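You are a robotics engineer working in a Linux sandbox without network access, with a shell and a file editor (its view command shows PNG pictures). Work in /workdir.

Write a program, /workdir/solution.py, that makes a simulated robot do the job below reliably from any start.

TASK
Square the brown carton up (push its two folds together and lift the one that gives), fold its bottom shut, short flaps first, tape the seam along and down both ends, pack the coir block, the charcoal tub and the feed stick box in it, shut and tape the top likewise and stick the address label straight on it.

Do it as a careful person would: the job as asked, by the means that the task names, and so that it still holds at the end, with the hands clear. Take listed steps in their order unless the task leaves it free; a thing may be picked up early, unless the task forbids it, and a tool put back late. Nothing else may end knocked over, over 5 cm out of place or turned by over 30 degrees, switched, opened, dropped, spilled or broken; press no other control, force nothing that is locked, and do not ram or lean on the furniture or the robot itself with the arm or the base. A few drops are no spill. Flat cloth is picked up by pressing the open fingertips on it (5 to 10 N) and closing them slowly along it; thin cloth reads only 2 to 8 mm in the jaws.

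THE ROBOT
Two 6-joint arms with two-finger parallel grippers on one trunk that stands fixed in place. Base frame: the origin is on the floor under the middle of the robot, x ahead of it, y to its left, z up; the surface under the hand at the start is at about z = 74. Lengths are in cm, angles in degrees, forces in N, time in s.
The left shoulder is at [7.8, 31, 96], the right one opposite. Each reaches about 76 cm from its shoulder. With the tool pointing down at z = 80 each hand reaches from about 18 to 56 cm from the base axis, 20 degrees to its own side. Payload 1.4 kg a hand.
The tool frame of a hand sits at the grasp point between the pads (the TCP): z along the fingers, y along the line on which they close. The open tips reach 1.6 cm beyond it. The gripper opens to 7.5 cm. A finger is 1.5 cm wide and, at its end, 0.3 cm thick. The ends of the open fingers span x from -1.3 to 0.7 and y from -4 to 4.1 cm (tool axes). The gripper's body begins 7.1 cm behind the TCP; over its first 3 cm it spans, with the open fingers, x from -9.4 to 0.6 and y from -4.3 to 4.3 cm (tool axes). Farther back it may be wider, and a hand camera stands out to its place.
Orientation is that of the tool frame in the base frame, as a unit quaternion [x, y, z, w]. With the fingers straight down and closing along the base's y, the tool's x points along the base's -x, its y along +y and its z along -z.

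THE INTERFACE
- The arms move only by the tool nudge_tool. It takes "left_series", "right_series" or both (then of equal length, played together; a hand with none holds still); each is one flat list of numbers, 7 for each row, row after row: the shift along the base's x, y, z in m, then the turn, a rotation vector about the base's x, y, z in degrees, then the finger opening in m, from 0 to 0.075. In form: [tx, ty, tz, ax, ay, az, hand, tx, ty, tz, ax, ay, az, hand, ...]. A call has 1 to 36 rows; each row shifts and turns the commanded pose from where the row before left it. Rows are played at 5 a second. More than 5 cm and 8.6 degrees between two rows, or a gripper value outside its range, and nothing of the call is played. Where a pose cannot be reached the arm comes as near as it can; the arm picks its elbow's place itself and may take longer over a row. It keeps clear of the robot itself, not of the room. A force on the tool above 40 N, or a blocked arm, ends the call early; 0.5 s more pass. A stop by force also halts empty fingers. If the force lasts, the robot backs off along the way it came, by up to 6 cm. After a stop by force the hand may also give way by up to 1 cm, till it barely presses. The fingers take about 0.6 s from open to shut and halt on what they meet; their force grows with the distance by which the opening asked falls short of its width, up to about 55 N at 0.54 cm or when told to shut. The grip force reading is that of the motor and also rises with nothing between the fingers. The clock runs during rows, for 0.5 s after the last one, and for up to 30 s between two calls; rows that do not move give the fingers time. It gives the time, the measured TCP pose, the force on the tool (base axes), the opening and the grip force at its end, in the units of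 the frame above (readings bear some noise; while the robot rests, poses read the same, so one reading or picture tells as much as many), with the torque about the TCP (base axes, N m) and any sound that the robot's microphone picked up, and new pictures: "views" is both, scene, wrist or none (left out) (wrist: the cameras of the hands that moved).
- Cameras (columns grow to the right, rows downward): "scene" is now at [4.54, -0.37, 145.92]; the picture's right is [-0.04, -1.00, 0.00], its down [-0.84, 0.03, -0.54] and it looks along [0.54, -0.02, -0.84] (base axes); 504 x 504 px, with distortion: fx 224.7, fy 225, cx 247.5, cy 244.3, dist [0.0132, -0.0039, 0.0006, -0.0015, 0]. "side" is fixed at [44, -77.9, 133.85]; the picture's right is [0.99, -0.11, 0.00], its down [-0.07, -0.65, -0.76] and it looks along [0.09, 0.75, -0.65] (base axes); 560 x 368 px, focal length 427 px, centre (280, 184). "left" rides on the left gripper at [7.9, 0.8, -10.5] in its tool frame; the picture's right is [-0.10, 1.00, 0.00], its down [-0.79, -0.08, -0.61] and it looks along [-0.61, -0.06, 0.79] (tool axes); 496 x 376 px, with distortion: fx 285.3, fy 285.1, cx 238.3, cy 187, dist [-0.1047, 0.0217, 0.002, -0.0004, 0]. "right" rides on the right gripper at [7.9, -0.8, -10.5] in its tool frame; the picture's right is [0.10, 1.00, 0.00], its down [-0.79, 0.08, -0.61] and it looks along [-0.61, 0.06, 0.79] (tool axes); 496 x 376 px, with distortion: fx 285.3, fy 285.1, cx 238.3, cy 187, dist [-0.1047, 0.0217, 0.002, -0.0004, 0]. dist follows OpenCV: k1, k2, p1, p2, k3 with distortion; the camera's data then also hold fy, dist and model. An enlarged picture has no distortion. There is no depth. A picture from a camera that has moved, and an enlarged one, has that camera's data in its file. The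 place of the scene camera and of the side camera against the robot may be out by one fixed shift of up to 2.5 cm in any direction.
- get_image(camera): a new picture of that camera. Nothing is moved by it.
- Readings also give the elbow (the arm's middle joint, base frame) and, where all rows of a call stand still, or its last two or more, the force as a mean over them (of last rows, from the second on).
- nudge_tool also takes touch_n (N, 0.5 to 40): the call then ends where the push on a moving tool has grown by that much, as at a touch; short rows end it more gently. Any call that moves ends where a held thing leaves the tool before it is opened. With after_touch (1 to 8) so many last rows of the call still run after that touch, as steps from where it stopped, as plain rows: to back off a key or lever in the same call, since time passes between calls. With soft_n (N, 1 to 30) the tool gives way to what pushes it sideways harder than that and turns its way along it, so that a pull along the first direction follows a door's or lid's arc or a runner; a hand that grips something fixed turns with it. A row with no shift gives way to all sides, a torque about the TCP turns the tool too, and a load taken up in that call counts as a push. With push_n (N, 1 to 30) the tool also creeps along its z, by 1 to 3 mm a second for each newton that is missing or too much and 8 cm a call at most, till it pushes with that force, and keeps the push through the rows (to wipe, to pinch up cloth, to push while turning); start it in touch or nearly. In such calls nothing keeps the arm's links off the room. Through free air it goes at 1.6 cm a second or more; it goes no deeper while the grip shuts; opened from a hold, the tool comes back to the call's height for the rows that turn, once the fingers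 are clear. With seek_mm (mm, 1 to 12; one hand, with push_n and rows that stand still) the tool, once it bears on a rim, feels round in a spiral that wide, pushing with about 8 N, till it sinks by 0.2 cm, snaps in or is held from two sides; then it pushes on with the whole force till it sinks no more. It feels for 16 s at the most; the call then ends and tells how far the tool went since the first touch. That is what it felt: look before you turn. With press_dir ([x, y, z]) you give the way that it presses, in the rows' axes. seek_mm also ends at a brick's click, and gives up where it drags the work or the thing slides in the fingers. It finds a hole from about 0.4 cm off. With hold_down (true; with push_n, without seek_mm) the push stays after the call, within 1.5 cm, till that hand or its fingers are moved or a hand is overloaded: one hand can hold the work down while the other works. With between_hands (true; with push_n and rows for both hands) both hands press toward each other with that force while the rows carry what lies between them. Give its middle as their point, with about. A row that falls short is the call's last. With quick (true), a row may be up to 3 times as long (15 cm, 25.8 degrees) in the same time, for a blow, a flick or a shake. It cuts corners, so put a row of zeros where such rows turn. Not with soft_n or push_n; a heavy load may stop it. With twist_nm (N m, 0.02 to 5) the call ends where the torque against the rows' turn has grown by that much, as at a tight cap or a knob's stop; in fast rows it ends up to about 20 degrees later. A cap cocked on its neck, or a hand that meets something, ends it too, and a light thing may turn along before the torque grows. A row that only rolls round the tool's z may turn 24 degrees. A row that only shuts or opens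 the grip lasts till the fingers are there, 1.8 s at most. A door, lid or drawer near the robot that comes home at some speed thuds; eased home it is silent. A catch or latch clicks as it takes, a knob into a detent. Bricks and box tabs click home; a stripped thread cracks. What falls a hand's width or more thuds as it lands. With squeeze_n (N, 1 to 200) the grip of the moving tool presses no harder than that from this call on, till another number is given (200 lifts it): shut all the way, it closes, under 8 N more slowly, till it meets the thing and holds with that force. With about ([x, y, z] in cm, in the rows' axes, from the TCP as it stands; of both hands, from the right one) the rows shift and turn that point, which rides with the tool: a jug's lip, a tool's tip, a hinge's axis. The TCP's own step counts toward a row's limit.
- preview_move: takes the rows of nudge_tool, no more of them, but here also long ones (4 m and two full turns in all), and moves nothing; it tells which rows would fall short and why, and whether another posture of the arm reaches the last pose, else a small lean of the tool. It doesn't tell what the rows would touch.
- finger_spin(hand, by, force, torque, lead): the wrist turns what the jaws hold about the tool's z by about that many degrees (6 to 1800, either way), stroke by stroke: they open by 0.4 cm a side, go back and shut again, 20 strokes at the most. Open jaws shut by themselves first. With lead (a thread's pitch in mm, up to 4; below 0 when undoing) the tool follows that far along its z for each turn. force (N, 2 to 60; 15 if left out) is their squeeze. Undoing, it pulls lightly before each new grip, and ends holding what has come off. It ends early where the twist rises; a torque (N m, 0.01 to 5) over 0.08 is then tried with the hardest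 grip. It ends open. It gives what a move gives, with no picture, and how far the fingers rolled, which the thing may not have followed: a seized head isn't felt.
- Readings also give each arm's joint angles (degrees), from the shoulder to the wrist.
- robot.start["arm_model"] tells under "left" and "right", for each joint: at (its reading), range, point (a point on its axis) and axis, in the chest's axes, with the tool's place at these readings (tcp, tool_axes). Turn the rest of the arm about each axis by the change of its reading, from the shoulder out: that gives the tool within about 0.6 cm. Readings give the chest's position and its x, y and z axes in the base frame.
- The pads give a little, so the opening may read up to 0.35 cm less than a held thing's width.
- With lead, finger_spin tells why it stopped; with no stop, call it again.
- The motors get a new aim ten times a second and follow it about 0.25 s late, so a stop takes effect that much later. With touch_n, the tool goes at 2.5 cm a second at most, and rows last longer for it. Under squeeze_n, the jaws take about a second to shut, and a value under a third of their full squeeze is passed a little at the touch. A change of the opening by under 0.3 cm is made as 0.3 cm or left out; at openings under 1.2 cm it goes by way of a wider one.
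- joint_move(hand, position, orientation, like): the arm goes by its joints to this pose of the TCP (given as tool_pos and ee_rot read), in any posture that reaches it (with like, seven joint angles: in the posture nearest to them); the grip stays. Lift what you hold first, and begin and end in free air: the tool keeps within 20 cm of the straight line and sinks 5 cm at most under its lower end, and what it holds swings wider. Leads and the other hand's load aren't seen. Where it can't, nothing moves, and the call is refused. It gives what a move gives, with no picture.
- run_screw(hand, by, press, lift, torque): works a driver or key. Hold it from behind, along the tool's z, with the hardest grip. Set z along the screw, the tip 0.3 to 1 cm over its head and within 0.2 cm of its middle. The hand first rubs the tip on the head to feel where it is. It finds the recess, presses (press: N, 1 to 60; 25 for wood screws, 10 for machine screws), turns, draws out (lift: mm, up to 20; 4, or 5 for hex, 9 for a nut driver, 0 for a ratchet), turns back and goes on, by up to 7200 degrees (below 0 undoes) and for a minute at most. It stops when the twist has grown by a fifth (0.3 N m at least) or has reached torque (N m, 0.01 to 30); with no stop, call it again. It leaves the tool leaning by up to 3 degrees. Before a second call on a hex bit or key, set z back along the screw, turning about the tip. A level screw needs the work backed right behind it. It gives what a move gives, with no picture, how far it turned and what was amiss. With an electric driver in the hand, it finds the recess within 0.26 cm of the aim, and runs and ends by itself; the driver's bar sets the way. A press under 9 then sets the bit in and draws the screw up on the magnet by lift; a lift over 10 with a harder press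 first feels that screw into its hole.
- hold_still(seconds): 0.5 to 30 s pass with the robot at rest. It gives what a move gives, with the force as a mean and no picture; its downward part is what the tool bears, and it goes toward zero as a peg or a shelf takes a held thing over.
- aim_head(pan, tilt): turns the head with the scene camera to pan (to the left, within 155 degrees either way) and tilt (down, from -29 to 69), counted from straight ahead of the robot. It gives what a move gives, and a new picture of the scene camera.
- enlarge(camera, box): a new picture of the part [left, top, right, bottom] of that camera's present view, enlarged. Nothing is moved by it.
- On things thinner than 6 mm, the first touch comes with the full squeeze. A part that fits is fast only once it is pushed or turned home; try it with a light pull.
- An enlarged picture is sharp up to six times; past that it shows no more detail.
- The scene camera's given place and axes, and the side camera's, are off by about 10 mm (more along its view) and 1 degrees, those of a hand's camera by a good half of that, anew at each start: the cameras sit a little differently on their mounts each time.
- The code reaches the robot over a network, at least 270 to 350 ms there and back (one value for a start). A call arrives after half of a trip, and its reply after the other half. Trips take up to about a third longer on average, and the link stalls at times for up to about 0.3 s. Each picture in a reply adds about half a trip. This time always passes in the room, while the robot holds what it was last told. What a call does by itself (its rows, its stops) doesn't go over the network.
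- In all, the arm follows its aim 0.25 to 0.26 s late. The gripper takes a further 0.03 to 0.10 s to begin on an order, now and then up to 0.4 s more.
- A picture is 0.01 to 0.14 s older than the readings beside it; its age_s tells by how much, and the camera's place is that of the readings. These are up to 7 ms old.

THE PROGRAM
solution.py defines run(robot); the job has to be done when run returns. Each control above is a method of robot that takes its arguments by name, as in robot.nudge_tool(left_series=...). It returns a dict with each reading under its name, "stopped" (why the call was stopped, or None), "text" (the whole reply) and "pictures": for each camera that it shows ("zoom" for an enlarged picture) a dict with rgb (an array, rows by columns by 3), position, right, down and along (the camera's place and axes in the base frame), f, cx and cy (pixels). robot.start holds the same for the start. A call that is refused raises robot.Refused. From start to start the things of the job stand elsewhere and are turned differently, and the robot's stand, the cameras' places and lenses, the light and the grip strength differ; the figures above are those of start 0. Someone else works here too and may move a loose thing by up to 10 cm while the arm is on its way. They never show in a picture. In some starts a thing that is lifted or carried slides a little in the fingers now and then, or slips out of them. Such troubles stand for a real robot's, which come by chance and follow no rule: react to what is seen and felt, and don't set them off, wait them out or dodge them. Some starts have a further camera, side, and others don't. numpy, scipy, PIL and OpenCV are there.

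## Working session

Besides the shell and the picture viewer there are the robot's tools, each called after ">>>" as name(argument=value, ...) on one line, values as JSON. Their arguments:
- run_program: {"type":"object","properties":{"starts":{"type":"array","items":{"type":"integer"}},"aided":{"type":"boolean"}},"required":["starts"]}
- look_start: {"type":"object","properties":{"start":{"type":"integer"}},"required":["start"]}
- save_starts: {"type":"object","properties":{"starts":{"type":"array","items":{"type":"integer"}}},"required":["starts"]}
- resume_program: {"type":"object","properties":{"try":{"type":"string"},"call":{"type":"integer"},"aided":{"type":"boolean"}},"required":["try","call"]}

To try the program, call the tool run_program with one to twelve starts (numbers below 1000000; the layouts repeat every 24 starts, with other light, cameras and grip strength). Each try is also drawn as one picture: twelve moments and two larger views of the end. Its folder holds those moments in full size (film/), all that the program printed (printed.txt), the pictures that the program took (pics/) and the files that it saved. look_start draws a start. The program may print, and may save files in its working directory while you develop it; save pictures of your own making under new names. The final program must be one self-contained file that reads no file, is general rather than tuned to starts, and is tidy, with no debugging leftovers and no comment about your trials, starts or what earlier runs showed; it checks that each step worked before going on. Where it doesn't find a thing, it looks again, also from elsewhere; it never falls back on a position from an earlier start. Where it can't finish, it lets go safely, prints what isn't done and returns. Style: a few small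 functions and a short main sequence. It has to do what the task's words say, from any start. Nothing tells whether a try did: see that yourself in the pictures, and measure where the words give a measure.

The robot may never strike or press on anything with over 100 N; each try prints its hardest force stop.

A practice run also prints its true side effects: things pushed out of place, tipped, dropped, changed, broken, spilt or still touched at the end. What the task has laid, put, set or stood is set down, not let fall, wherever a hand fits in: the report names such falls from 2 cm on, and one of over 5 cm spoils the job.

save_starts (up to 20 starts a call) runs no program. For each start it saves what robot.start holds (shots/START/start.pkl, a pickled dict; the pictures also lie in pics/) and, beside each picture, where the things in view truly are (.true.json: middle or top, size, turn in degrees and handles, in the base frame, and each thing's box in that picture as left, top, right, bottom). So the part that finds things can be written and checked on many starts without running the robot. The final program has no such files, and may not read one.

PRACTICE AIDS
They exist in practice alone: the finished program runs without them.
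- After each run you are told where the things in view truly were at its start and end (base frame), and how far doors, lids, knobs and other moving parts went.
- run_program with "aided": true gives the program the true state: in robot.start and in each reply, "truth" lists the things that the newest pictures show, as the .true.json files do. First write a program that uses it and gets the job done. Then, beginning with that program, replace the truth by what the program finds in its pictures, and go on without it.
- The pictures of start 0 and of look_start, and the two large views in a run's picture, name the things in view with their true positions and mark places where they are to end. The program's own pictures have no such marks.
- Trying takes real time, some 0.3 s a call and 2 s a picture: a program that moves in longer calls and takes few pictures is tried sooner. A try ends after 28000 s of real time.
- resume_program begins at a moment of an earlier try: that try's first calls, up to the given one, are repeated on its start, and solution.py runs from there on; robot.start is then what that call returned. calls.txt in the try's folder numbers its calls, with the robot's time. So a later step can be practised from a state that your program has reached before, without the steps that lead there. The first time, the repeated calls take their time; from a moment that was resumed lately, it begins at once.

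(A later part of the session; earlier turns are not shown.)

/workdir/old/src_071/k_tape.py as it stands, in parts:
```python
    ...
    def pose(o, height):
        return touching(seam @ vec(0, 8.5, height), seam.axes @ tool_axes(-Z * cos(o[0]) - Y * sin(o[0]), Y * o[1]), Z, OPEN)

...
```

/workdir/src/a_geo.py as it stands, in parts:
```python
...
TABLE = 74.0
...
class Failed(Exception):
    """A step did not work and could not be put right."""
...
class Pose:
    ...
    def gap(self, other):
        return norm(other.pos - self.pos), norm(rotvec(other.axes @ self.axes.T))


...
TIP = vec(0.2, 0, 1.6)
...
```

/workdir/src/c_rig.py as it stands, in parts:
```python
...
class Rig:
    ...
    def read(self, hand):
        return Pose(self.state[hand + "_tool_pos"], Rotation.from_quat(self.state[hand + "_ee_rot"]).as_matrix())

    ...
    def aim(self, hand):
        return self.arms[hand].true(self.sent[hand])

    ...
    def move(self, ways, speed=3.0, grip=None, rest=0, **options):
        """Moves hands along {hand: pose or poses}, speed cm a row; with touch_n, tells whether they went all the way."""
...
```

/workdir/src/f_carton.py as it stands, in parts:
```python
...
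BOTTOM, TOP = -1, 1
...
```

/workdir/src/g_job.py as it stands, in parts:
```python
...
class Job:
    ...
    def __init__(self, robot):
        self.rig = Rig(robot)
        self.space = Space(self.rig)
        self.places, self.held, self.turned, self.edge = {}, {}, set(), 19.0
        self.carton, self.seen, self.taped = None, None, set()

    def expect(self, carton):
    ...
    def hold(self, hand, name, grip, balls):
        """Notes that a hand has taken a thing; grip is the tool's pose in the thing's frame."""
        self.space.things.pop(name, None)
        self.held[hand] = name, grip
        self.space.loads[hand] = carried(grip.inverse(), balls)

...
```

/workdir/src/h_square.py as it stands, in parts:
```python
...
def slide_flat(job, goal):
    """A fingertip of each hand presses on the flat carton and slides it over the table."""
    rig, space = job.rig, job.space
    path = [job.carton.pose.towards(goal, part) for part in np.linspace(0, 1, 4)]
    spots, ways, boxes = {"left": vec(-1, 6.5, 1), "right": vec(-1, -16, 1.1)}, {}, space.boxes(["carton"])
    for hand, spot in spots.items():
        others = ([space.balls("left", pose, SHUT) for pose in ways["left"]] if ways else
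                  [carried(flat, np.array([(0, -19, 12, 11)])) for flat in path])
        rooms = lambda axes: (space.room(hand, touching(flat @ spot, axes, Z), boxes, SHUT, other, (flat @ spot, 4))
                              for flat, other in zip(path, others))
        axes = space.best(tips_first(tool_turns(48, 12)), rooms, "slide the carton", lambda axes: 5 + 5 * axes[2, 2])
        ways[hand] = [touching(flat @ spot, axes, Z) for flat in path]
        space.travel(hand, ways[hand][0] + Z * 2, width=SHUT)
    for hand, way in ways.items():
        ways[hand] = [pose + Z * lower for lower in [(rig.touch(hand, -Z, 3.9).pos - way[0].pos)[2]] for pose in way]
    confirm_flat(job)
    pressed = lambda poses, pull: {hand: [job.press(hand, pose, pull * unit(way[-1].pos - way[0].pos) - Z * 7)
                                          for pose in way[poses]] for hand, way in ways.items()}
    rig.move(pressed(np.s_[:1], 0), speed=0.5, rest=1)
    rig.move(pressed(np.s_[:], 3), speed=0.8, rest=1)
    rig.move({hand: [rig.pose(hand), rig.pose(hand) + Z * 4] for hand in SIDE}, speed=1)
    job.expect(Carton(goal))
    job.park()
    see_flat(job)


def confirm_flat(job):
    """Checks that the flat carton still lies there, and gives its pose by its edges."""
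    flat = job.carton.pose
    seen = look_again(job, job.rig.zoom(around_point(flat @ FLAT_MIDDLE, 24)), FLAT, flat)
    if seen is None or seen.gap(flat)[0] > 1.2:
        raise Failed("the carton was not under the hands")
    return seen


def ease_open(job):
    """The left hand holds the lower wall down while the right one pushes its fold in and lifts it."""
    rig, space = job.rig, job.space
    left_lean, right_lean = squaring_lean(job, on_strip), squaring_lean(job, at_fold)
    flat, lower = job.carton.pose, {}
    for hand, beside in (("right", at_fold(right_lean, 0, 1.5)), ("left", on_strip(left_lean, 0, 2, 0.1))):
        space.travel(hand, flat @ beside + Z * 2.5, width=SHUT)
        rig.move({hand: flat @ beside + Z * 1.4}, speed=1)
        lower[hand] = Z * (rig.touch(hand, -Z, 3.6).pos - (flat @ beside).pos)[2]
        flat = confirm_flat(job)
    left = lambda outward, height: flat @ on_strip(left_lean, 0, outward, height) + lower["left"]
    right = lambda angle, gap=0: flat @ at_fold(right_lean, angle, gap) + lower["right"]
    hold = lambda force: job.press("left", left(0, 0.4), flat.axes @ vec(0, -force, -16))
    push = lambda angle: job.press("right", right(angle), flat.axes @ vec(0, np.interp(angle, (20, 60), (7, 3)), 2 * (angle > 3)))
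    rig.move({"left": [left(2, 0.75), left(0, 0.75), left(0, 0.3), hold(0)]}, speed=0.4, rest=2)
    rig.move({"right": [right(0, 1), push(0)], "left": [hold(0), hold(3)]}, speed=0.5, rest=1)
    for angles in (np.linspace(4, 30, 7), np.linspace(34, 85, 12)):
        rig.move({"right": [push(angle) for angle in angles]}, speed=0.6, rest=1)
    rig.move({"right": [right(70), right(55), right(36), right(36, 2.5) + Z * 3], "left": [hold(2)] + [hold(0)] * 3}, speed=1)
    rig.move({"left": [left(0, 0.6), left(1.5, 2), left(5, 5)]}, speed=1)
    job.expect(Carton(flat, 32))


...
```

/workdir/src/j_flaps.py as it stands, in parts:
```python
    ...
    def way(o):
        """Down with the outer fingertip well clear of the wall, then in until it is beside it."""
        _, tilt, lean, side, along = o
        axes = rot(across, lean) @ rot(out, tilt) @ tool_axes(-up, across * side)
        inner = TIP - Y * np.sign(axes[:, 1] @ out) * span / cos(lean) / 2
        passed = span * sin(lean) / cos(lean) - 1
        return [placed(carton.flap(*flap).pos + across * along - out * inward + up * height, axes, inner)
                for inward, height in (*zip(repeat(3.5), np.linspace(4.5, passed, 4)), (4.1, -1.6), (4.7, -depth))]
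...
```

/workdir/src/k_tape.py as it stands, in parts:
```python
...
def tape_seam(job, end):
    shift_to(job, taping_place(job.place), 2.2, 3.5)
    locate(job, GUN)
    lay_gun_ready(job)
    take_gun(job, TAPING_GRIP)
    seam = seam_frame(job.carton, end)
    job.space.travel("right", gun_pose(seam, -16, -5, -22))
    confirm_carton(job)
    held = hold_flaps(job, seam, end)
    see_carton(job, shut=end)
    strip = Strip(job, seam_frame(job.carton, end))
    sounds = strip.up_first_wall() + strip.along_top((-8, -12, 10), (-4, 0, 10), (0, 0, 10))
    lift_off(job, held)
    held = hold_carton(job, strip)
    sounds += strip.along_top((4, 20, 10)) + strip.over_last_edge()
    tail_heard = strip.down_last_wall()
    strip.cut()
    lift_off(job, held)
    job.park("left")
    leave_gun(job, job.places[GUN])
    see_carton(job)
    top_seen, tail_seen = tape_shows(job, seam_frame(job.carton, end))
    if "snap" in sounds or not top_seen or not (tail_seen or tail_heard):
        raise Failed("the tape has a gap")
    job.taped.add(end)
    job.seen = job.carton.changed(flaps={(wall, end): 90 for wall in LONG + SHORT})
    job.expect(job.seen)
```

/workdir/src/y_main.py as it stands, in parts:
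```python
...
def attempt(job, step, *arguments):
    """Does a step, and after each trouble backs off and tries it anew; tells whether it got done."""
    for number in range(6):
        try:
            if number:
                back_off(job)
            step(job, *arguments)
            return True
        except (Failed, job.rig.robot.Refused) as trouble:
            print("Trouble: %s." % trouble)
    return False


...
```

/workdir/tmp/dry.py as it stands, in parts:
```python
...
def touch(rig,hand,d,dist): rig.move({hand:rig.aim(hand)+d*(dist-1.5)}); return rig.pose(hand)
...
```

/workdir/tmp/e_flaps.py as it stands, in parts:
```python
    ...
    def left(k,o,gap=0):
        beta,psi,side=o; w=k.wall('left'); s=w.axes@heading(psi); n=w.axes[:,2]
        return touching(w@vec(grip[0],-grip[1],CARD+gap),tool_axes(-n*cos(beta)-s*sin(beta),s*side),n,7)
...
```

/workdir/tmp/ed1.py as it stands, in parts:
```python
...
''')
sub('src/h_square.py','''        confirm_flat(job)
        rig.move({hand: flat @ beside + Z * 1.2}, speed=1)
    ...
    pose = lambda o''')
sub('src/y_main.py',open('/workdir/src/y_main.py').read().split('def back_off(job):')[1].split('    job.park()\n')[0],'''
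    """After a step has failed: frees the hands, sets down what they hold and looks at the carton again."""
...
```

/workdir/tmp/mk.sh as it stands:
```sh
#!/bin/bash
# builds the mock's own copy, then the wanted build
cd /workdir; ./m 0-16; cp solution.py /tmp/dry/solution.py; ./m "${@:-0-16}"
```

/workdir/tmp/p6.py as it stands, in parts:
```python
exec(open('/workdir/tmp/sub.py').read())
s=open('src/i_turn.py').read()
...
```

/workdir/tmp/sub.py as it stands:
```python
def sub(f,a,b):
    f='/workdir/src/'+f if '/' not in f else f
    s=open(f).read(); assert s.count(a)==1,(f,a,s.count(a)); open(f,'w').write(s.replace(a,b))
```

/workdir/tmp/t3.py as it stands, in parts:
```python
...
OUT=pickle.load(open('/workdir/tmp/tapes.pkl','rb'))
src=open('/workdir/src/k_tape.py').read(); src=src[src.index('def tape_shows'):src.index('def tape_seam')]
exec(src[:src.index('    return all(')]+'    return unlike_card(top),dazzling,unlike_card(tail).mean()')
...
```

```bash
cd /workdir && python - <<'E'
exec(open('tmp/sub.py').read())
sub('src/h_square.py','''    confirm_flat(job)
    pressed = lambda''','''    confirm_flat(job, 2.3)
    pressed = lambda''')
sub('src/h_square.py','''    rig.move(pressed(np.s_[:], 3), speed=0.8, rest=1)
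''','''    ends = {hand: rig.pose(hand).pos + way[-1].pos - way[0].pos for hand, way in ways.items()}
    rig.move(pressed(np.s_[:], 3), speed=0.8, rest=1)
    rig.move({hand: rig.aim(hand) + (end - rig.pose(hand).pos).clip(-1.5, 1.5) * (1, 1, 0) for hand, end in ends.items()},
             speed=0.5, rest=2)
''')
sub('src/h_square.py','def confirm_flat(job):','def confirm_flat(job, slack):')
sub('src/h_square.py','seen.gap(flat)[0] > 1.2:','seen.gap(flat)[0] > slack:')
sub('src/h_square.py','''        lower[hand] = Z * (rig.touch(hand, -Z, 3.6).pos - (flat @ beside).pos)[2]
        flat = confirm_flat(job)
''','''        lower[hand] = Z * (min((rig.touch(hand, -Z, 3.6) @ TIP)[2], TABLE + 0.35) - (flat @ beside @ TIP)[2])
        flat = confirm_flat(job, 1.2)
''')
sub('src/h_square.py','''    rig.move({"left": [left(2, 0.75), left(0, 0.75), left(0, 0.3), hold(0)]}, speed=0.4, rest=2)
''','''    between = 0.81 - 0.4 * left_lean[1]
    rig.move({"left": [left(2, between), left(0, between), left(0, 0.3), hold(0)]}, speed=0.4, rest=2)
''')
sub('src/y_main.py','for number in range(6):','for number in range(9):')
sub('src/y_main.py','''        except (Failed, job.rig.robot.Refused) as trouble:''','''        except (Failed, job.rig.robot.Refused, ValueError) as trouble:''')
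sub('src/k_tape.py','''    if "snap" in sounds or not top_seen or not (tail_seen or tail_heard):
        raise Failed("the tape has a gap")
''','''    job.strips_heard[end] += "snap" not in sounds and tail_heard
    if job.strips_heard[end] < 2 and ("snap" in sounds or not top_seen or not (tail_seen or tail_heard)):
        raise Failed("the tape has a gap")
''')
sub('src/g_job.py','''        self.carton, self.seen, self.taped = None, None, set()
''','''        self.carton, self.seen, self.taped, self.strips_heard = None, None, set(), {BOTTOM: 0, TOP: 0}
''')
E
grep -n "lower\[" src/h_square.py; grep -h "ease_open.*touc.*R tip" runs/091*/trace.txt | awk '{print $7,$8,$9}' | tr -d ']' | awk '{print $NF}' | sort | uniq -c | head -20; cat src/j_flaps.py
```

```text
137:        lower[hand] = Z * (min((rig.touch(hand, -Z, 3.6) @ TIP)[2], TABLE + 0.35) - (flat @ beside @ TIP)[2])
139:    left = lambda outward, height: flat @ on_strip(left_lean, 0, outward, height) + lower["left"]
140:    right = lambda angle, gap=0: flat @ at_fold(right_lean, angle, gap) + lower["right"]
      4 74.1
      6 74.2
     12 74.3
      3 74.4
      1 74.5
      2 74.6


# ---------------------------------------------------------------- folding the flaps

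def crease(job, flap, angles):
    """Pinches one flap and bends it to the first of these angles that the hand can follow it to."""
    rig, space, carton = job.rig, job.space, job.carton
    start, sprung = carton.flaps[flap], lambda angle: max(0, 0.52 * angle)
    alongs, skews = ((9.5, 8, 5, 0), range(-90, 91, 10)) if flap[0] in LONG else ((4, 2, 0, -2), range(-40, 41, 10))
    at = lambda angle: carton.changed(flaps={flap: angle})
    grip = lambda o, angle: flap_grip(at(angle), flap, 6, o[2] * np.sign(o[3]), *o[3:])
    itself, others = Boxes([carton.panels()[flap]]), job.around(carton, without=[flap])

    def rooms(o):
        for angle in np.linspace(o[1], start, 8):
            yield space.room(o[0], grip(o, angle), others, 0.3, touch=(grip(o, angle).pos, 2.5))
        yield itself.gaps(carried(grip(o, start), PALM)).min()
        yield itself.gaps(carried(drawn_back(grip(o, start), 4.5), hand_balls(SHUT))).min() + 1
        for angle, back in product((start, sprung(o[1])), (4.5, 2)):
            yield space.room(o[0], drawn_back(grip(o, angle), back), others, 3) + 0.5
    choice = space.best(product(SIDE, angles, alongs, skews, (1, -1)), rooms, "fold a flap",
                        lambda o: (angles[0] - o[1]) / 20 + abs(o[3]) / 150, enough=1.5)
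    hand, most = choice[:2]
    job.park(other_hand(hand))
    space.travel(hand, drawn_back(grip(choice, start), 4.5), width=3)
    confirm_carton(job)
    rig.move({hand: grip(choice, start)}, speed=1.5)
    job.pinch(hand)
    rig.move({hand: [grip(choice, angle) for angle in np.linspace(start, most, 9)[1:]]}, speed=1.2, rest=2)
    rig.move({hand: [grip(choice, angle) for angle in np.linspace(most, sprung(most), 4)[1:]]}, speed=1.2)
    rig.set_grip(hand, 2)
    rig.move({hand: drawn_back(grip(choice, sprung(most)), 4.5)}, speed=1.5)
    job.expect(at(sprung(most) - 1))
    see_carton(job)


def push_flaps(job, walls, end):
    """Both hands push two facing flaps in at once, so that the carton stays where it is."""
    rig, space, carton = job.rig, job.space, job.carton
    if walls == LONG:
        walls = sorted(LONG, key=lambda wall: -carton.wall(wall).axes[0, 2])
    aside, most, force = (0, 108, 0) if walls == SHORT else (1.3, 95, 9)
    spots = list(product((6, 5), (0, -3, 3))) if walls == SHORT else [(5.3, 0)]
    flaps = {hand: (wall, end) for hand, wall in zip(SIDE, walls)}
    at = lambda angle: carton.changed(flaps={flap: angle for flap in flaps.values()})
    start, turns = min(carton.flaps[flap] for flap in flaps.values()), {}

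    def tip(hand, angle, turn, gap=0):
        axes, (depth, across) = turn
        point = carton.flap(*flaps[hand], angle) @ vec(depth, 0, CARD + 0.25 + gap)
        return placed(point + carton.pose.axes @ vec(0, SIDE[hand] * aside, across), axes, TIP)
    for hand in ("right", "left"):
        fence = Pose(carton.middle(), carton.pose.axes) @ Pose(-Y * SIDE[hand] * 10), vec(30, 10, 15)
        keys = [(angle, job.around(at(angle), more=[fence])) for angle in np.linspace(most - 8, start - 15, 6)]
        rooms = lambda turn: (space.room(hand, tip(hand, angle, turn), boxes, SHUT,
                                         touch=(tip(hand, angle, turn) @ TIP, 4)) for angle, boxes in keys)
        turns[hand] = space.best(product(tool_turns(80, 10), spots), rooms, "push a flap in",
                                 lambda turn: 1 + turn[0][2, 2] + (abs(turn[1][1]) - turn[1][0]) / 8, 1.5, -0.2)
        spots = [turns[hand][1]]
    for hand in SIDE:
        space.travel(hand, tip(hand, start - 15, turns[hand], 0.4), width=SHUT)
    confirm_carton(job)
    push = lambda hand, angle: job.press(hand, tip(hand, angle, turns[hand]), carton.flap(*flaps[hand], angle).axes[:, 2]
                                         * np.interp(angle, (start, most), (0, -force)))
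    rig.move({hand: [push(hand, angle) for angle in np.linspace(start - 10, most, 15)] for hand in SIDE}, speed=0.8, rest=4)
    rig.move({hand: [tip(hand, angle, turns[hand]) for angle in np.linspace(most, 30, 6)] for hand in SIDE}, speed=1.5)
    job.expect(at(0.6 * most - 11))
    see_carton(job)


def overbend(job, flap):
    """Squeezes a short flap down against its own wall, so that it springs back to about level."""
    rig, space, carton = job.rig, job.space, job.carton
    up, out = carton.pose.axes[:, 0] * flap[1], carton.wall(flap[0]).axes[:, 2]
    across, depth, span, most = cross(up, out), 3.3, 5.3, 146

    def way(o):
        """Down with the outer fingertip well clear of the wall, then in until it is beside it."""
        _, tilt, lean, side, along = o
        axes = rot(across, lean) @ rot(out, tilt) @ tool_axes(-up, across * side)
        inner = TIP - Y * np.sign(axes[:, 1] @ out) * span / cos(lean) / 2
        passed = span * sin(lean) / cos(lean) - 1
        return [placed(carton.flap(*flap).pos + across * along - out * inward + up * height, axes, inner)
                for inward, height in (*zip(repeat(3.5), np.linspace(4.5, passed, 4)), (4.1, -1.6), (4.7, -depth))]
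    others = job.around(carton, without=[flap, flap[0]])
    choice = space.best(product(SIDE, range(-40, 41, 8), range(0, 26, 5), (1, -1), (-4, -2, 0, 2, 4)),
                        lambda o: (space.room(o[0], pose, others, span) for pose in way(o)[::-1]),
                        "overbend a short flap", lambda o: abs(o[1]) / 80 + o[2] / 30 + abs(o[4]) / 10, enough=1.5)
    hand, lean, poses = choice[0], choice[2], way(choice)
    job.park(other_hand(hand))
    space.travel(hand, poses[0], width=span / cos(lean))
    confirm_carton(job)
    if not rig.feel(hand, poses, 0.8, 18):
        raise Failed("the fingers did not get past the wall's edge")
    rig.set_grip(hand, ((depth * sin(180 - most) + CARD) / cos(180 - most) + CARD) / cos(lean), rest=4, squeeze_n=16)
    rig.wait(15)
    rig.set_grip(hand, span / cos(lean), squeeze_n=200)
    rig.move({hand: poses[::-1]}, speed=1.5)
    job.expect(carton.changed(flaps={flap: 90}))
    see_carton(job)


def fold_short_flaps(job, end):
    turn_to(job, 180 + 90 * end)
    flaps = [(wall, end) for wall in SHORT]
    least = lambda: min(job.carton.flaps[flap] for flap in flaps)
    for flap in flaps:
        if end == BOTTOM and job.carton.flaps[flap] < 12:
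            crease(job, flap, (55, 50, 45, 40))
    if least() < 38:
        shift_to(job, job.place, 3.5, 6)
        push_flaps(job, SHORT, end)
    for flap in flaps:
        if 38 <= job.carton.flaps[flap] < 78:
            overbend(job, flap)
    if least() < 78:
        raise Failed("a short flap stands too high")


def fold_long_flaps(job, end):
    turn_to(job, 180 + 90 * end)
    shift_to(job, job.place, 3.5, 10)
    flaps = [(wall, end) for wall in LONG]
    least = lambda: min(job.carton.flaps[flap] for flap in flaps)
    for flap in flaps:
        if job.carton.flaps[flap] < 22:
            crease(job, flap, (82, 78, 74, 70))
    if 22 <= least() < 38:
        push_flaps(job, LONG, end)
    if least() < 34:
        raise Failed("a long flap stands too high")
```

```bash
cd /workdir && tmp/mk.sh 0-16 && (timeout 500 python tmp/dry.py 21 0-7 +noise 2>&1 | tail -3 & timeout 500 python tmp/dry.py 10 0-7 +noise 2>&1 | tail -3; wait); mkdir -p old/src_092 && cp src/*.py old/src_092/
```

```text
    ~~~~~~~~~~~~^^^^^^^^^^
TypeError: <lambda>() takes 1 positional argument but 2 were given

    ~~~~~~~~~~~~^^^^^^^^^^
TypeError: <lambda>() takes 1 positional argument but 2 were given
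```

```bash
cd /workdir && grep -n "confirm_flat" tmp/dry.py | cut -c1-250
```

```text
52:g.update(get_to_know=get_to_know,see_carton=see_carton,confirm_carton=lambda job:0,see_flat=lambda job:0,confirm_flat=lambda job:job.carton.pose,
```

```bash
cd /workdir && sed -i 's/confirm_flat=lambda job:job/confirm_flat=lambda job,slack:job/' tmp/dry.py && (timeout 500 python tmp/dry.py 21 0-7 +noise 2>&1 | tail -3 & timeout 500 python tmp/dry.py 10 0-7 +noise 2>&1 | tail -3; wait); tmp/mk.sh 0-16
```

```text
21 step 7 ok troubles 0 real 29
   DRY: load 19 edge+0 from [ 37. -67.  84.] to [ 62. -47. 103.]
   DRY: load 19 edge+0 from [ 41. -10. 108.] to [ 37. -67.  81.]
10 step 7 ok troubles 0 real 30
```

>>> run_program(starts=[103,104,105,106,107,108,109,110,111,112,113,114], aided=true)

```text
start 103: the program ran to its end; ended at 2066 s after 614 calls; force stops 0; side effects: none; picture: runs/092_start103/film.png
truly, at the start (base frame, cm): coir block middle [39.1, -5.4, 75.8], turned 2.0 degrees; brown carton inside top [40.6, -28.5, 81.8], turned -53.0 degrees; charcoal tub middle [40.9, 2.3, 76.8], turned 78.0 degrees; feed stick box middle [50.8, -1.6, 75.5], turned 88.0 degrees; address label middle [62.2, -5.1, 81.5], turned -84.0 degrees; brown carton left bottom flap middle [35.3, -28.1, 74.8], turned to 0.0 degrees (shut 90.0, open 0.0); brown carton front bottom flap middle [37.1, -31.1, 74.2], turned to 0.0 degrees (shut 90.0, open 0.0); brown carton left wall middle [42.1, -23.0, 74.8], turned to 2.0 degrees (shut 90.0, open 0.0); brown carton left top flap middle [48.8, -17.8, 74.8], turned to 0.0 degrees (shut 90.0, open 0.0); brown carton front top flap middle [51.3, -20.4, 74.2], turned to 0.0 degrees (shut 90.0, open 0.0);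 brown carton back bottom flap middle [46.2, -43.1, 75.1], turned to 0.0 degrees (shut 90.0, open 0.0); brown carton back wall middle [53.2, -37.7, 75.1], turned to 178.0 degrees (shut 90.0, open 0.0); brown carton right bottom flap middle [48.6, -45.6, 74.4], turned to -0.0 degrees (shut 90.0, open 0.0); brown carton back top flap middle [60.3, -32.3, 75.1], turned to 0.0 degrees (shut 90.0, open 0.0); label feeder middle [64.8, -4.8, 77.7], turned -84.0 degrees
truly, at the end (base frame, cm): brown carton middle [50.3, -20.7, 79.2], turned -60.0 degrees; coir block middle [48.5, -23.5, 76.4], turned -62.0 degrees; brown carton inside top [43.6, -24.5, 74.8], turned -60.0 degrees; charcoal tub middle [42.0, -24.3, 77.1], turned 87.0 degrees; feed stick box middle [45.4, -30.6, 76.2], turned 118.0 degrees; address label middle [45.7, -22.9, 84.5], turned -149.0 degrees; brown carton back wall middle [37.0, -28.3, 79.2], turned to 90.4 degrees (shut 90.0, open 0.0); brown carton back top flap middle [40.3, -26.5, 84.3], turned to 90.2 degrees (shut 90.0, open 0.0); green tape gun middle [50.0, -61.2, 76.9], turned -3.0 degrees; brown carton right top flap middle [47.2, -30.9, 83.9], turned to 90.0 degrees (shut 90.0, open 0.0); brown carton right wall middle [49.1, -34.2, 79.2], turned to 89.6 degrees (shut 90.0, open 0.0); brown carton back bottom flap middle [40.3, -26.5, 74.2], turned to 90.0 degrees (shut 90.0, open 0.0); brown carton right bottom flap middle [47.2, -30.9, 74.5], turned to 89.7 degrees (shut 90.0, open 0.0)
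truly, parts that move: brown carton left bottom flap turns from 90 (shut) to 0 (open) degrees: 0 at the start, 0 to 149.7 on the way, 89.7 at the end; brown carton front bottom flap turns from 90 (shut) to 0 (open) degrees: 0 at the start, -2.9 to 90.3 on the way, 90 at the end; brown carton left wall turns from 90 (shut) to 0 (open) degrees: 2 at the start, 2 to 135 on the way, 89.6 at the end; brown carton left top flap turns from 90 (shut) to 0 (open) degrees: 0 at the start, 0 to 147.6 on the way, 90 at the end; brown carton front top flap turns from 90 (shut) to 0 (open) degrees: 0 at the start, -0.5 to 90.3 on the way, 90.3 at the end; brown carton back bottom flap turns from 90 (shut) to 0 (open) degrees: 0 at the start, -18.4 to 90.4 on the way, 90 at the end; brown carton back wall turns from 90 (shut) to 0 (open) degrees: 178 at the start, 45 to 178 on the way, 90.4 at the end; brown carton right bottom flap turns from 90 (shut) to 0 (open) degrees: -0 at the start, -0.8 to 149.1 on the way, 89.7 at the end
step 16 ok troubles 1 real 4341

start 104: the program ran to its end; ended at 2034 s after 619 calls; force stops 0; side effects: none; picture: runs/092_start104/film.png
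truly, at the start (base frame, cm): coir block middle [37.4, 1.9, 75.8], turned -6.0 degrees; brown carton inside top [36.6, -23.5, 81.8], turned -69.0 degrees; charcoal tub middle [50.0, -3.5, 76.8], turned -12.0 degrees; feed stick box middle [49.1, 7.5, 75.5], turned 154.0 degrees; address label middle [63.6, 3.3, 81.5], turned -84.0 degrees; brown carton left bottom flap middle [31.6, -21.6, 74.8], turned to 0.0 degrees (shut 90.0, open 0.0); brown carton front bottom flap middle [32.5, -25.1, 74.2], turned to 0.0 degrees (shut 90.0, open 0.0); brown carton left wall middle [39.5, -18.6, 74.8], turned to 2.0 degrees (shut 90.0, open 0.0); brown carton back bottom flap middle [37.8, -39.0, 75.1], turned to 0.0 degrees (shut 90.0, open 0.0); brown carton back wall middle [46.1, -35.9, 75.1], turned to 178.0 degrees (shut 90.0, open 0.0); brown carton right bottom flap middle [39.5, -42.2, 74.4], turned to -0.0 degrees (shut 90.0, open 0.0); brown carton left top flap middle [47.4, -15.5, 74.8], turned to 0.0 degrees (shut 90.0, open 0.0); brown carton front top flap middle [49.1, -18.7, 74.2], turned to 0.0 degrees (shut 90.0, open 0.0); brown carton right wall middle [47.4, -39.2, 74.4], turned to 2.0 degrees (shut 90.0, open 0.0); brown carton back top flap middle [54.4, -32.7, 75.1], turned to 0.0 degrees (shut 90.0, open 0.0); brown carton right top flap middle [55.3, -36.1, 74.4], turned to -0.0 degrees (shut 90.0, open 0.0)
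truly, at the end (base frame, cm): brown carton middle [49.7, -20.6, 79.2], turned -59.0 degrees; coir block middle [47.8, -23.3, 76.5], turned 121.0 degrees; brown carton inside top [43.2, -24.6, 74.8], turned -59.0 degrees; charcoal tub middle [41.2, -24.5, 77.1], turned 157.0 degrees; feed stick box middle [45.0, -30.8, 76.2], turned 121.0 degrees; address label middle [44.9, -22.7, 84.5], turned -148.0 degrees; brown carton back wall middle [36.6, -28.6, 79.2], turned to 90.2 degrees (shut 90.0, open 0.0); green tape gun middle [48.7, -59.0, 76.9], turned 21.0 degrees; brown carton back top flap middle [39.9, -26.6, 84.3], turned to 90.3 degrees (shut 90.0, open 0.0); brown carton right top flap middle [47.0, -30.9, 83.9], turned to 90.0 degrees (shut 90.0, open 0.0); brown carton right wall middle [49.0, -34.1, 79.2], turned to 89.8 degrees (shut 90.0, open 0.0); brown carton back bottom flap middle [39.9, -26.6, 74.2], turned to 90.0 degrees (shut 90.0, open 0.0); brown carton right bottom flap middle [47.0, -30.9, 74.5], turned to 89.7 degrees (shut 90.0, open 0.0); brown carton left top flap middle [39.3, -18.3, 83.9], turned to 90.8 degrees (shut 90.0, open 0.0); brown carton front top flap middle [46.5, -22.5, 84.3], turned to 90.3 degrees (shut 90.0, open 0.0)
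truly, parts that move: brown carton left bottom flap turns from 90 (shut) to 0 (open) degrees: 0 at the start, 0 to 147.5 on the way, 89.7 at the end; brown carton front bottom flap turns from 90 (shut) to 0 (open) degrees: 0 at the start, -6.4 to 90.3 on the way, 90 at the end; brown carton left wall turns from 90 (shut) to 0 (open) degrees: 2 at the start, 2 to 135 on the way, 89.8 at the end; brown carton back bottom flap turns from 90 (shut) to 0 (open) degrees: 0 at the start, -18.4 to 90.3 on the way, 90 at the end; brown carton back wall turns from 90 (shut) to 0 (open) degrees: 178 at the start, 45 to 178 on the way, 90.2 at the end; brown carton right bottom flap turns from 90 (shut) to 0 (open) degrees: -0 at the start, -2.8 to 149.7 on the way, 89.7 at the end; brown carton left top flap turns from 90 (shut) to 0 (open) degrees: 0 at the start, 0 to 149.8 on the way, 90.8 at the end; brown carton front top flap turns from 90 (shut) to 0 (open) degrees: 0 at the start, -4.7 to 90.4 on the way, 90.3 at the end
step 16 ok troubles 2 real 4246

start 105: the program ran to its end; ended at 1985 s after 621 calls; force stops 0; side effects: none; picture: runs/092_start105/film.png
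truly, at the start (base frame, cm): brown carton middle [33.5, -18.1, 74.2], turned -67.0 degrees; coir block middle [27.6, 2.9, 75.8], turned -126.0 degrees; brown carton inside top [29.4, -19.8, 81.8], turned -67.0 degrees; charcoal tub middle [38.4, 6.5, 76.8], turned -103.0 degrees; feed stick box middle [39.4, 15.5, 75.5], turned -171.0 degrees; address label middle [50.4, 8.6, 81.5], turned -93.0 degrees; brown carton back wall middle [39.4, -31.8, 75.1], turned to 178.0 degrees (shut 90.0, open 0.0); brown carton back bottom flap middle [31.3, -35.4, 75.1], turned to 0.0 degrees (shut 90.0, open 0.0); brown carton back top flap middle [47.6, -28.3, 75.1], turned to 0.0 degrees (shut 90.0, open 0.0); brown carton front bottom flap middle [25.3, -21.6, 74.2], turned to 0.0 degrees (shut 90.0, open 0.0); brown carton left wall middle [32.1, -14.9, 74.8], turned to 2.0 degrees (shut 90.0, open 0.0); brown carton left bottom flap middle [24.3, -18.2, 74.8], turned to 0.0 degrees (shut 90.0, open 0.0); brown carton front top flap middle [41.6, -14.6, 74.2], turned to 0.0 degrees (shut 90.0, open 0.0); brown carton left top flap middle [39.9, -11.5, 74.8], turned to 0.0 degrees (shut 90.0, open 0.0); green tape gun middle [40.9, -51.7, 76.9], turned -11.0 degrees; carton leaflet middle [73.8, -10.3, 87.3], turned -90.0 degrees
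truly, at the end (base frame, cm): brown carton middle [49.8, -16.5, 79.2], turned -58.0 degrees; coir block middle [47.1, -17.6, 76.5], turned 121.0 degrees; brown carton inside top [43.3, -20.5, 74.8], turned -58.0 degrees; charcoal tub middle [41.6, -20.4, 77.3], turned 63.0 degrees; feed stick box middle [45.1, -26.8, 76.2], turned -57.0 degrees; address label middle [45.9, -19.1, 84.6], turned -148.0 degrees; green tape gun middle [40.0, -51.5, 76.9], turned -12.0 degrees; brown carton back wall middle [37.1, -25.1, 79.2], turned to 92.5 degrees (shut 90.0, open 0.0); brown carton back top flap middle [40.4, -23.1, 84.3], turned to 89.4 degrees (shut 90.0, open 0.0); brown carton right top flap middle [47.3, -27.1, 83.9], turned to 90.0 degrees (shut 90.0, open 0.0); brown carton right wall middle [49.4, -30.3, 79.2], turned to 87.5 degrees (shut 90.0, open 0.0)
truly, parts that move: brown carton back wall turns from 90 (shut) to 0 (open) degrees: 178 at the start, 45 to 178 on the way, 92.5 at the end; brown carton back bottom flap turns from 90 (shut) to 0 (open) degrees: 0 at the start, -19.5 to 90.3 on the way, 90 at the end; brown carton back top flap turns from 90 (shut) to 0 (open) degrees: 0 at the start, -4.4 to 90.3 on the way, 89.4 at the end; brown carton front bottom flap turns from 90 (shut) to 0 (open) degrees: 0 at the start, -1.5 to 90.3 on the way, 90 at the end; brown carton left wall turns from 90 (shut) to 0 (open) degrees: 2 at the start, 2 to 135 on the way, 87.5 at the end; brown carton left bottom flap turns from 90 (shut) to 0 (open) degrees: 0 at the start, 0 to 146.7 on the way, 89.7 at the end; brown carton front top flap turns from 90 (shut) to 0 (open) degrees: 0 at the start, -2.8 to 90.4 on the way, 90.3 at the end; brown carton left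 top flap turns from 90 (shut) to 0 (open) degrees: 0 at the start, 0 to 150.7 on the way, 91.4 at the end
step 16 ok troubles 1 real 4230

start 106: the program ran to its end; ended at 1692 s after 542 calls; force stops 6, the hardest at 44 N; side effects: swap label is still touched; picture: runs/092_start106/film.png
truly, at the start (base frame, cm): brown carton middle [38.1, -12.9, 74.2], turned -97.0 degrees; coir block middle [34.0, 3.0, 75.8], turned -2.0 degrees; brown carton inside top [33.7, -12.4, 81.8], turned -97.0 degrees; charcoal tub middle [32.6, 13.4, 76.8], turned -83.0 degrees; feed stick box middle [46.1, 5.8, 75.5], turned -90.0 degrees; address label middle [55.9, 6.2, 81.5], turned -116.0 degrees; brown carton left bottom flap middle [30.1, -8.4, 74.8], turned to 0.0 degrees (shut 90.0, open 0.0); brown carton front bottom flap middle [29.3, -11.8, 74.2], turned to 0.0 degrees (shut 90.0, open 0.0); brown carton left wall middle [38.5, -9.5, 74.8], turned to 2.0 degrees (shut 90.0, open 0.0); brown carton back bottom flap middle [27.4, -26.7, 75.1], turned to 0.0 degrees (shut 90.0, open 0.0); brown carton back wall middle [36.2, -27.8, 75.1], turned to 178.0 degrees (shut 90.0, open 0.0); brown carton right bottom flap middle [27.3, -30.2, 74.4], turned to -0.0 degrees (shut 90.0, open 0.0); brown carton left top flap middle [46.9, -10.5, 74.8], turned to 0.0 degrees (shut 90.0, open 0.0); brown carton front top flap middle [46.9, -14.1, 74.2], turned to 0.0 degrees (shut 90.0, open 0.0); brown carton right wall middle [35.8, -31.3, 74.4], turned to 2.0 degrees (shut 90.0, open 0.0); brown carton back top flap middle [45.0, -28.9, 75.1], turned to 0.0 degrees (shut 90.0, open 0.0)
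truly, at the end (base frame, cm): brown carton middle [45.2, -8.4, 79.2], turned -136.0 degrees; coir block middle [43.1, -6.6, 76.5], turned -136.0 degrees; brown carton inside top [40.0, -2.9, 74.8], turned -136.0 degrees; charcoal tub middle [39.5, -1.4, 77.2], turned -24.0 degrees; feed stick box middle [34.3, -6.2, 76.2], turned -135.0 degrees; address label middle [55.9, 6.1, 81.5], turned -116.0 degrees; brown carton left wall middle [47.8, 4.6, 79.2], turned to 87.4 degrees (shut 90.0, open 0.0); brown carton left top flap middle [47.5, 4.3, 87.7], turned to 6.2 degrees (shut 90.0, open 0.0); label feeder middle [58.2, 5.0, 77.7], turned -116.0 degrees; brown carton left bottom flap middle [45.2, 1.9, 74.6], turned to 89.8 degrees (shut 90.0, open 0.0); brown carton front top flap middle [45.2, -8.4, 88.1], turned to 0.3 degrees (shut 90.0, open 0.0); brown carton front bottom flap middle [42.6, -5.7, 74.2], turned to 90.1 degrees (shut 90.0, open 0.0); brown carton back wall middle [34.2, 2.2, 79.2], turned to 92.6 degrees (shut 90.0, open 0.0); brown carton back bottom flap middle [36.8, -0.5, 74.2], turned to 90.1 degrees (shut 90.0, open 0.0); brown carton back top flap middle [34.1, 2.3, 88.1], turned to -1.4 degrees (shut 90.0, open 0.0); brown carton right bottom flap middle [34.3, -8.1, 74.6], turned to 89.8 degrees (shut 90.0, open 0.0)
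truly, parts that move: brown carton left bottom flap turns from 90 (shut) to 0 (open) degrees: 0 at the start, -0.4 to 148 on the way, 89.8 at the end; brown carton front bottom flap turns from 90 (shut) to 0 (open) degrees: 0 at the start, -3.6 to 90.3 on the way, 90.1 at the end; brown carton left wall turns from 90 (shut) to 0 (open) degrees: 2 at the start, 2 to 135 on the way, 87.4 at the end; brown carton back bottom flap turns from 90 (shut) to 0 (open) degrees: 0 at the start, -17.7 to 90.4 on the way, 90.1 at the end; brown carton back wall turns from 90 (shut) to 0 (open) degrees: 178 at the start, 45 to 178 on the way, 92.6 at the end; brown carton right bottom flap turns from 90 (shut) to 0 (open) degrees: -0 at the start, -1.6 to 151.1 on the way, 89.8 at the end; brown carton left top flap turns from 90 (shut) to 0 (open) degrees: 0 at the start, -23.9 to 77.1 on the way, 6.2 at the end; brown carton front top flap turns from 90 (shut) to 0 (open) degrees: 0 at the start, -0.7 to 3.2 on the way, 0.3 at the end
step 11 FAILED Failed('gave up') troubles 9 real 3408

start 107: the program ran to its end; ended at 3281 s after 1094 calls; force stops 0; side effects: none; picture: runs/092_start107/film.png
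truly, at the start (base frame, cm): coir block middle [40.1, -0.9, 75.8], turned -3.0 degrees; brown carton inside top [32.9, -19.4, 81.8], turned -81.0 degrees; charcoal tub middle [29.0, 4.2, 76.8], turned -21.0 degrees; feed stick box middle [41.3, 8.9, 75.5], turned -36.0 degrees; address label middle [56.0, 2.8, 81.5], turned -110.0 degrees; brown carton front bottom flap middle [28.5, -20.1, 74.2], turned to 0.0 degrees (shut 90.0, open 0.0); brown carton left bottom flap middle [28.4, -16.6, 74.8], turned to 0.0 degrees (shut 90.0, open 0.0); brown carton left wall middle [36.7, -15.2, 74.8], turned to 2.0 degrees (shut 90.0, open 0.0); brown carton back bottom flap middle [30.9, -34.9, 75.1], turned to 0.0 degrees (shut 90.0, open 0.0); brown carton back wall middle [39.7, -33.5, 75.1], turned to 178.0 degrees (shut 90.0, open 0.0); brown carton left top flap middle [45.1, -13.9, 74.8], turned to 0.0 degrees (shut 90.0, open 0.0); brown carton front top flap middle [46.1, -17.3, 74.2], turned to 0.0 degrees (shut 90.0, open 0.0); brown carton back top flap middle [48.5, -32.1, 75.1], turned to 0.0 degrees (shut 90.0, open 0.0); label feeder middle [58.5, 1.9, 77.7], turned -110.0 degrees; green tape gun middle [45.2, -59.7, 76.9], turned 5.0 degrees
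truly, at the end (base frame, cm): brown carton middle [49.0, -20.2, 79.2], turned -60.0 degrees; coir block middle [46.9, -23.2, 76.5], turned -65.0 degrees; brown carton inside top [42.3, -24.0, 74.8], turned -60.0 degrees; charcoal tub middle [40.8, -24.1, 77.2], turned -37.0 degrees; feed stick box middle [43.7, -30.3, 76.2], turned 120.0 degrees; address label middle [56.0, 2.8, 81.5], turned -110.0 degrees; green tape gun middle [35.7, -65.4, 76.9], turned 50.0 degrees; brown carton back top flap middle [36.0, -28.4, 88.2], turned to -0.6 degrees (shut 90.0, open 0.0); brown carton back wall middle [36.0, -28.4, 79.3], turned to 92.6 degrees (shut 90.0, open 0.0); brown carton right top flap middle [46.0, -30.8, 84.4], turned to 82.6 degrees (shut 90.0, open 0.0); brown carton right wall middle [48.0, -34.0, 79.3], turned to 87.4 degrees (shut 90.0, open 0.0); brown carton back bottom flap middle [39.3, -26.5, 74.2], turned to 89.9 degrees (shut 90.0, open 0.0); brown carton right bottom flap middle [46.0, -30.8, 74.6], turned to 89.7 degrees (shut 90.0, open 0.0)
truly, parts that move: brown carton front bottom flap turns from 90 (shut) to 0 (open) degrees: 0 at the start, -14.8 to 90.3 on the way, 89.9 at the end; brown carton left bottom flap turns from 90 (shut) to 0 (open) degrees: 0 at the start, -1 to 146.7 on the way, 89.7 at the end; brown carton left wall turns from 90 (shut) to 0 (open) degrees: 2 at the start, 2 to 135 on the way, 87.4 at the end; brown carton back bottom flap turns from 90 (shut) to 0 (open) degrees: 0 at the start, -18.1 to 90.4 on the way, 89.9 at the end; brown carton back wall turns from 90 (shut) to 0 (open) degrees: 178 at the start, 45 to 178 on the way, 92.6 at the end; brown carton left top flap turns from 90 (shut) to 0 (open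) degrees: 0 at the start, 0 to 148.3 on the way, 89.8 at the end; brown carton front top flap turns from 90 (shut) to 0 (open) degrees: 0 at the start, -9.5 to 1.8 on the way, 0.3 at the end; brown carton back top flap turns from 90 (shut) to 0 (open) degrees: 0 at the start, -3.2 to 2.9 on the way, -0.6 at the end
step 11 FAILED Failed('gave up') troubles 17 real 7100

start 108: the program ran to its end; ended at 1944 s after 602 calls; force stops 0; side effects: none; picture: runs/092_start108/film.png
truly, at the start (base frame, cm): brown carton middle [49.6, -8.8, 74.2], turned -120.0 degrees; coir block middle [37.0, 11.8, 75.8], turned -161.0 degrees; brown carton inside top [45.7, -6.6, 81.8], turned -120.0 degrees; charcoal tub middle [35.8, 21.2, 76.8], turned -146.0 degrees; feed stick box middle [49.6, 18.5, 75.5], turned 111.0 degrees; address label middle [61.0, 14.3, 81.5], turned -111.0 degrees; brown carton back bottom flap middle [34.4, -17.4, 75.1], turned to 0.0 degrees (shut 90.0, open 0.0); brown carton front bottom flap middle [41.9, -4.4, 74.2], turned to 0.0 degrees (shut 90.0, open 0.0); brown carton back wall middle [42.2, -21.8, 75.1], turned to 178.0 degrees (shut 90.0, open 0.0); brown carton left bottom flap middle [44.0, -1.5, 74.8], turned to 0.0 degrees (shut 90.0, open 0.0); brown carton left wall middle [51.3, -5.8, 74.8], turned to 2.0 degrees (shut 90.0, open 0.0); brown carton back top flap middle [49.9, -26.2, 75.1], turned to 0.0 degrees (shut 90.0, open 0.0); brown carton front top flap middle [57.3, -13.2, 74.2], turned to 0.0 degrees (shut 90.0, open 0.0); brown carton left top flap middle [58.7, -10.0, 74.8], turned to 0.0 degrees (shut 90.0, open 0.0); green tape gun middle [50.2, -45.0, 76.9], turned 13.0 degrees
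truly, at the end (base frame, cm): brown carton middle [49.7, -16.0, 79.2], turned -59.0 degrees; coir block middle [47.5, -18.1, 76.5], turned 119.0 degrees; brown carton inside top [43.2, -20.0, 74.8], turned -59.0 degrees; charcoal tub middle [41.6, -20.2, 77.3], turned -26.0 degrees; feed stick box middle [45.1, -26.5, 76.2], turned 123.0 degrees; address label middle [45.3, -18.4, 84.5], turned -149.0 degrees; green tape gun middle [49.2, -45.2, 76.9], turned 11.0 degrees; brown carton back wall middle [36.9, -24.5, 79.2], turned to 92.6 degrees (shut 90.0, open 0.0); brown carton back top flap middle [40.2, -22.6, 84.3], turned to 90.2 degrees (shut 90.0, open 0.0); brown carton right top flap middle [47.0, -26.7, 83.9], turned to 90.0 degrees (shut 90.0, open 0.0); brown carton right wall middle [49.1, -29.9, 79.2], turned to 87.4 degrees (shut 90.0, open 0.0)
truly, parts that move: brown carton back bottom flap turns from 90 (shut) to 0 (open) degrees: 0 at the start, -16.2 to 90.4 on the way, 90 at the end; brown carton front bottom flap turns from 90 (shut) to 0 (open) degrees: 0 at the start, -3.7 to 90.4 on the way, 90 at the end; brown carton back wall turns from 90 (shut) to 0 (open) degrees: 178 at the start, 45 to 178 on the way, 92.6 at the end; brown carton left bottom flap turns from 90 (shut) to 0 (open) degrees: 0 at the start, 0 to 148.3 on the way, 89.7 at the end; brown carton left wall turns from 90 (shut) to 0 (open) degrees: 2 at the start, 2 to 135 on the way, 87.4 at the end; brown carton back top flap turns from 90 (shut) to 0 (open) degrees: 0 at the start, -1.8 to 90.3 on the way, 90.2 at the end; brown carton front top flap turns from 90 (shut) to 0 (open) degrees: 0 at the start, -2.6 to 90.3 on the way, 90.3 at the end; brown carton left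 top flap turns from 90 (shut) to 0 (open) degrees: 0 at the start, 0 to 148.6 on the way, 90.1 at the end
step 16 ok troubles 0 real 4051

start 109: the program ran to its end; ended at 1867 s after 577 calls; force stops 0; side effects: none; picture: runs/092_start109/film.png
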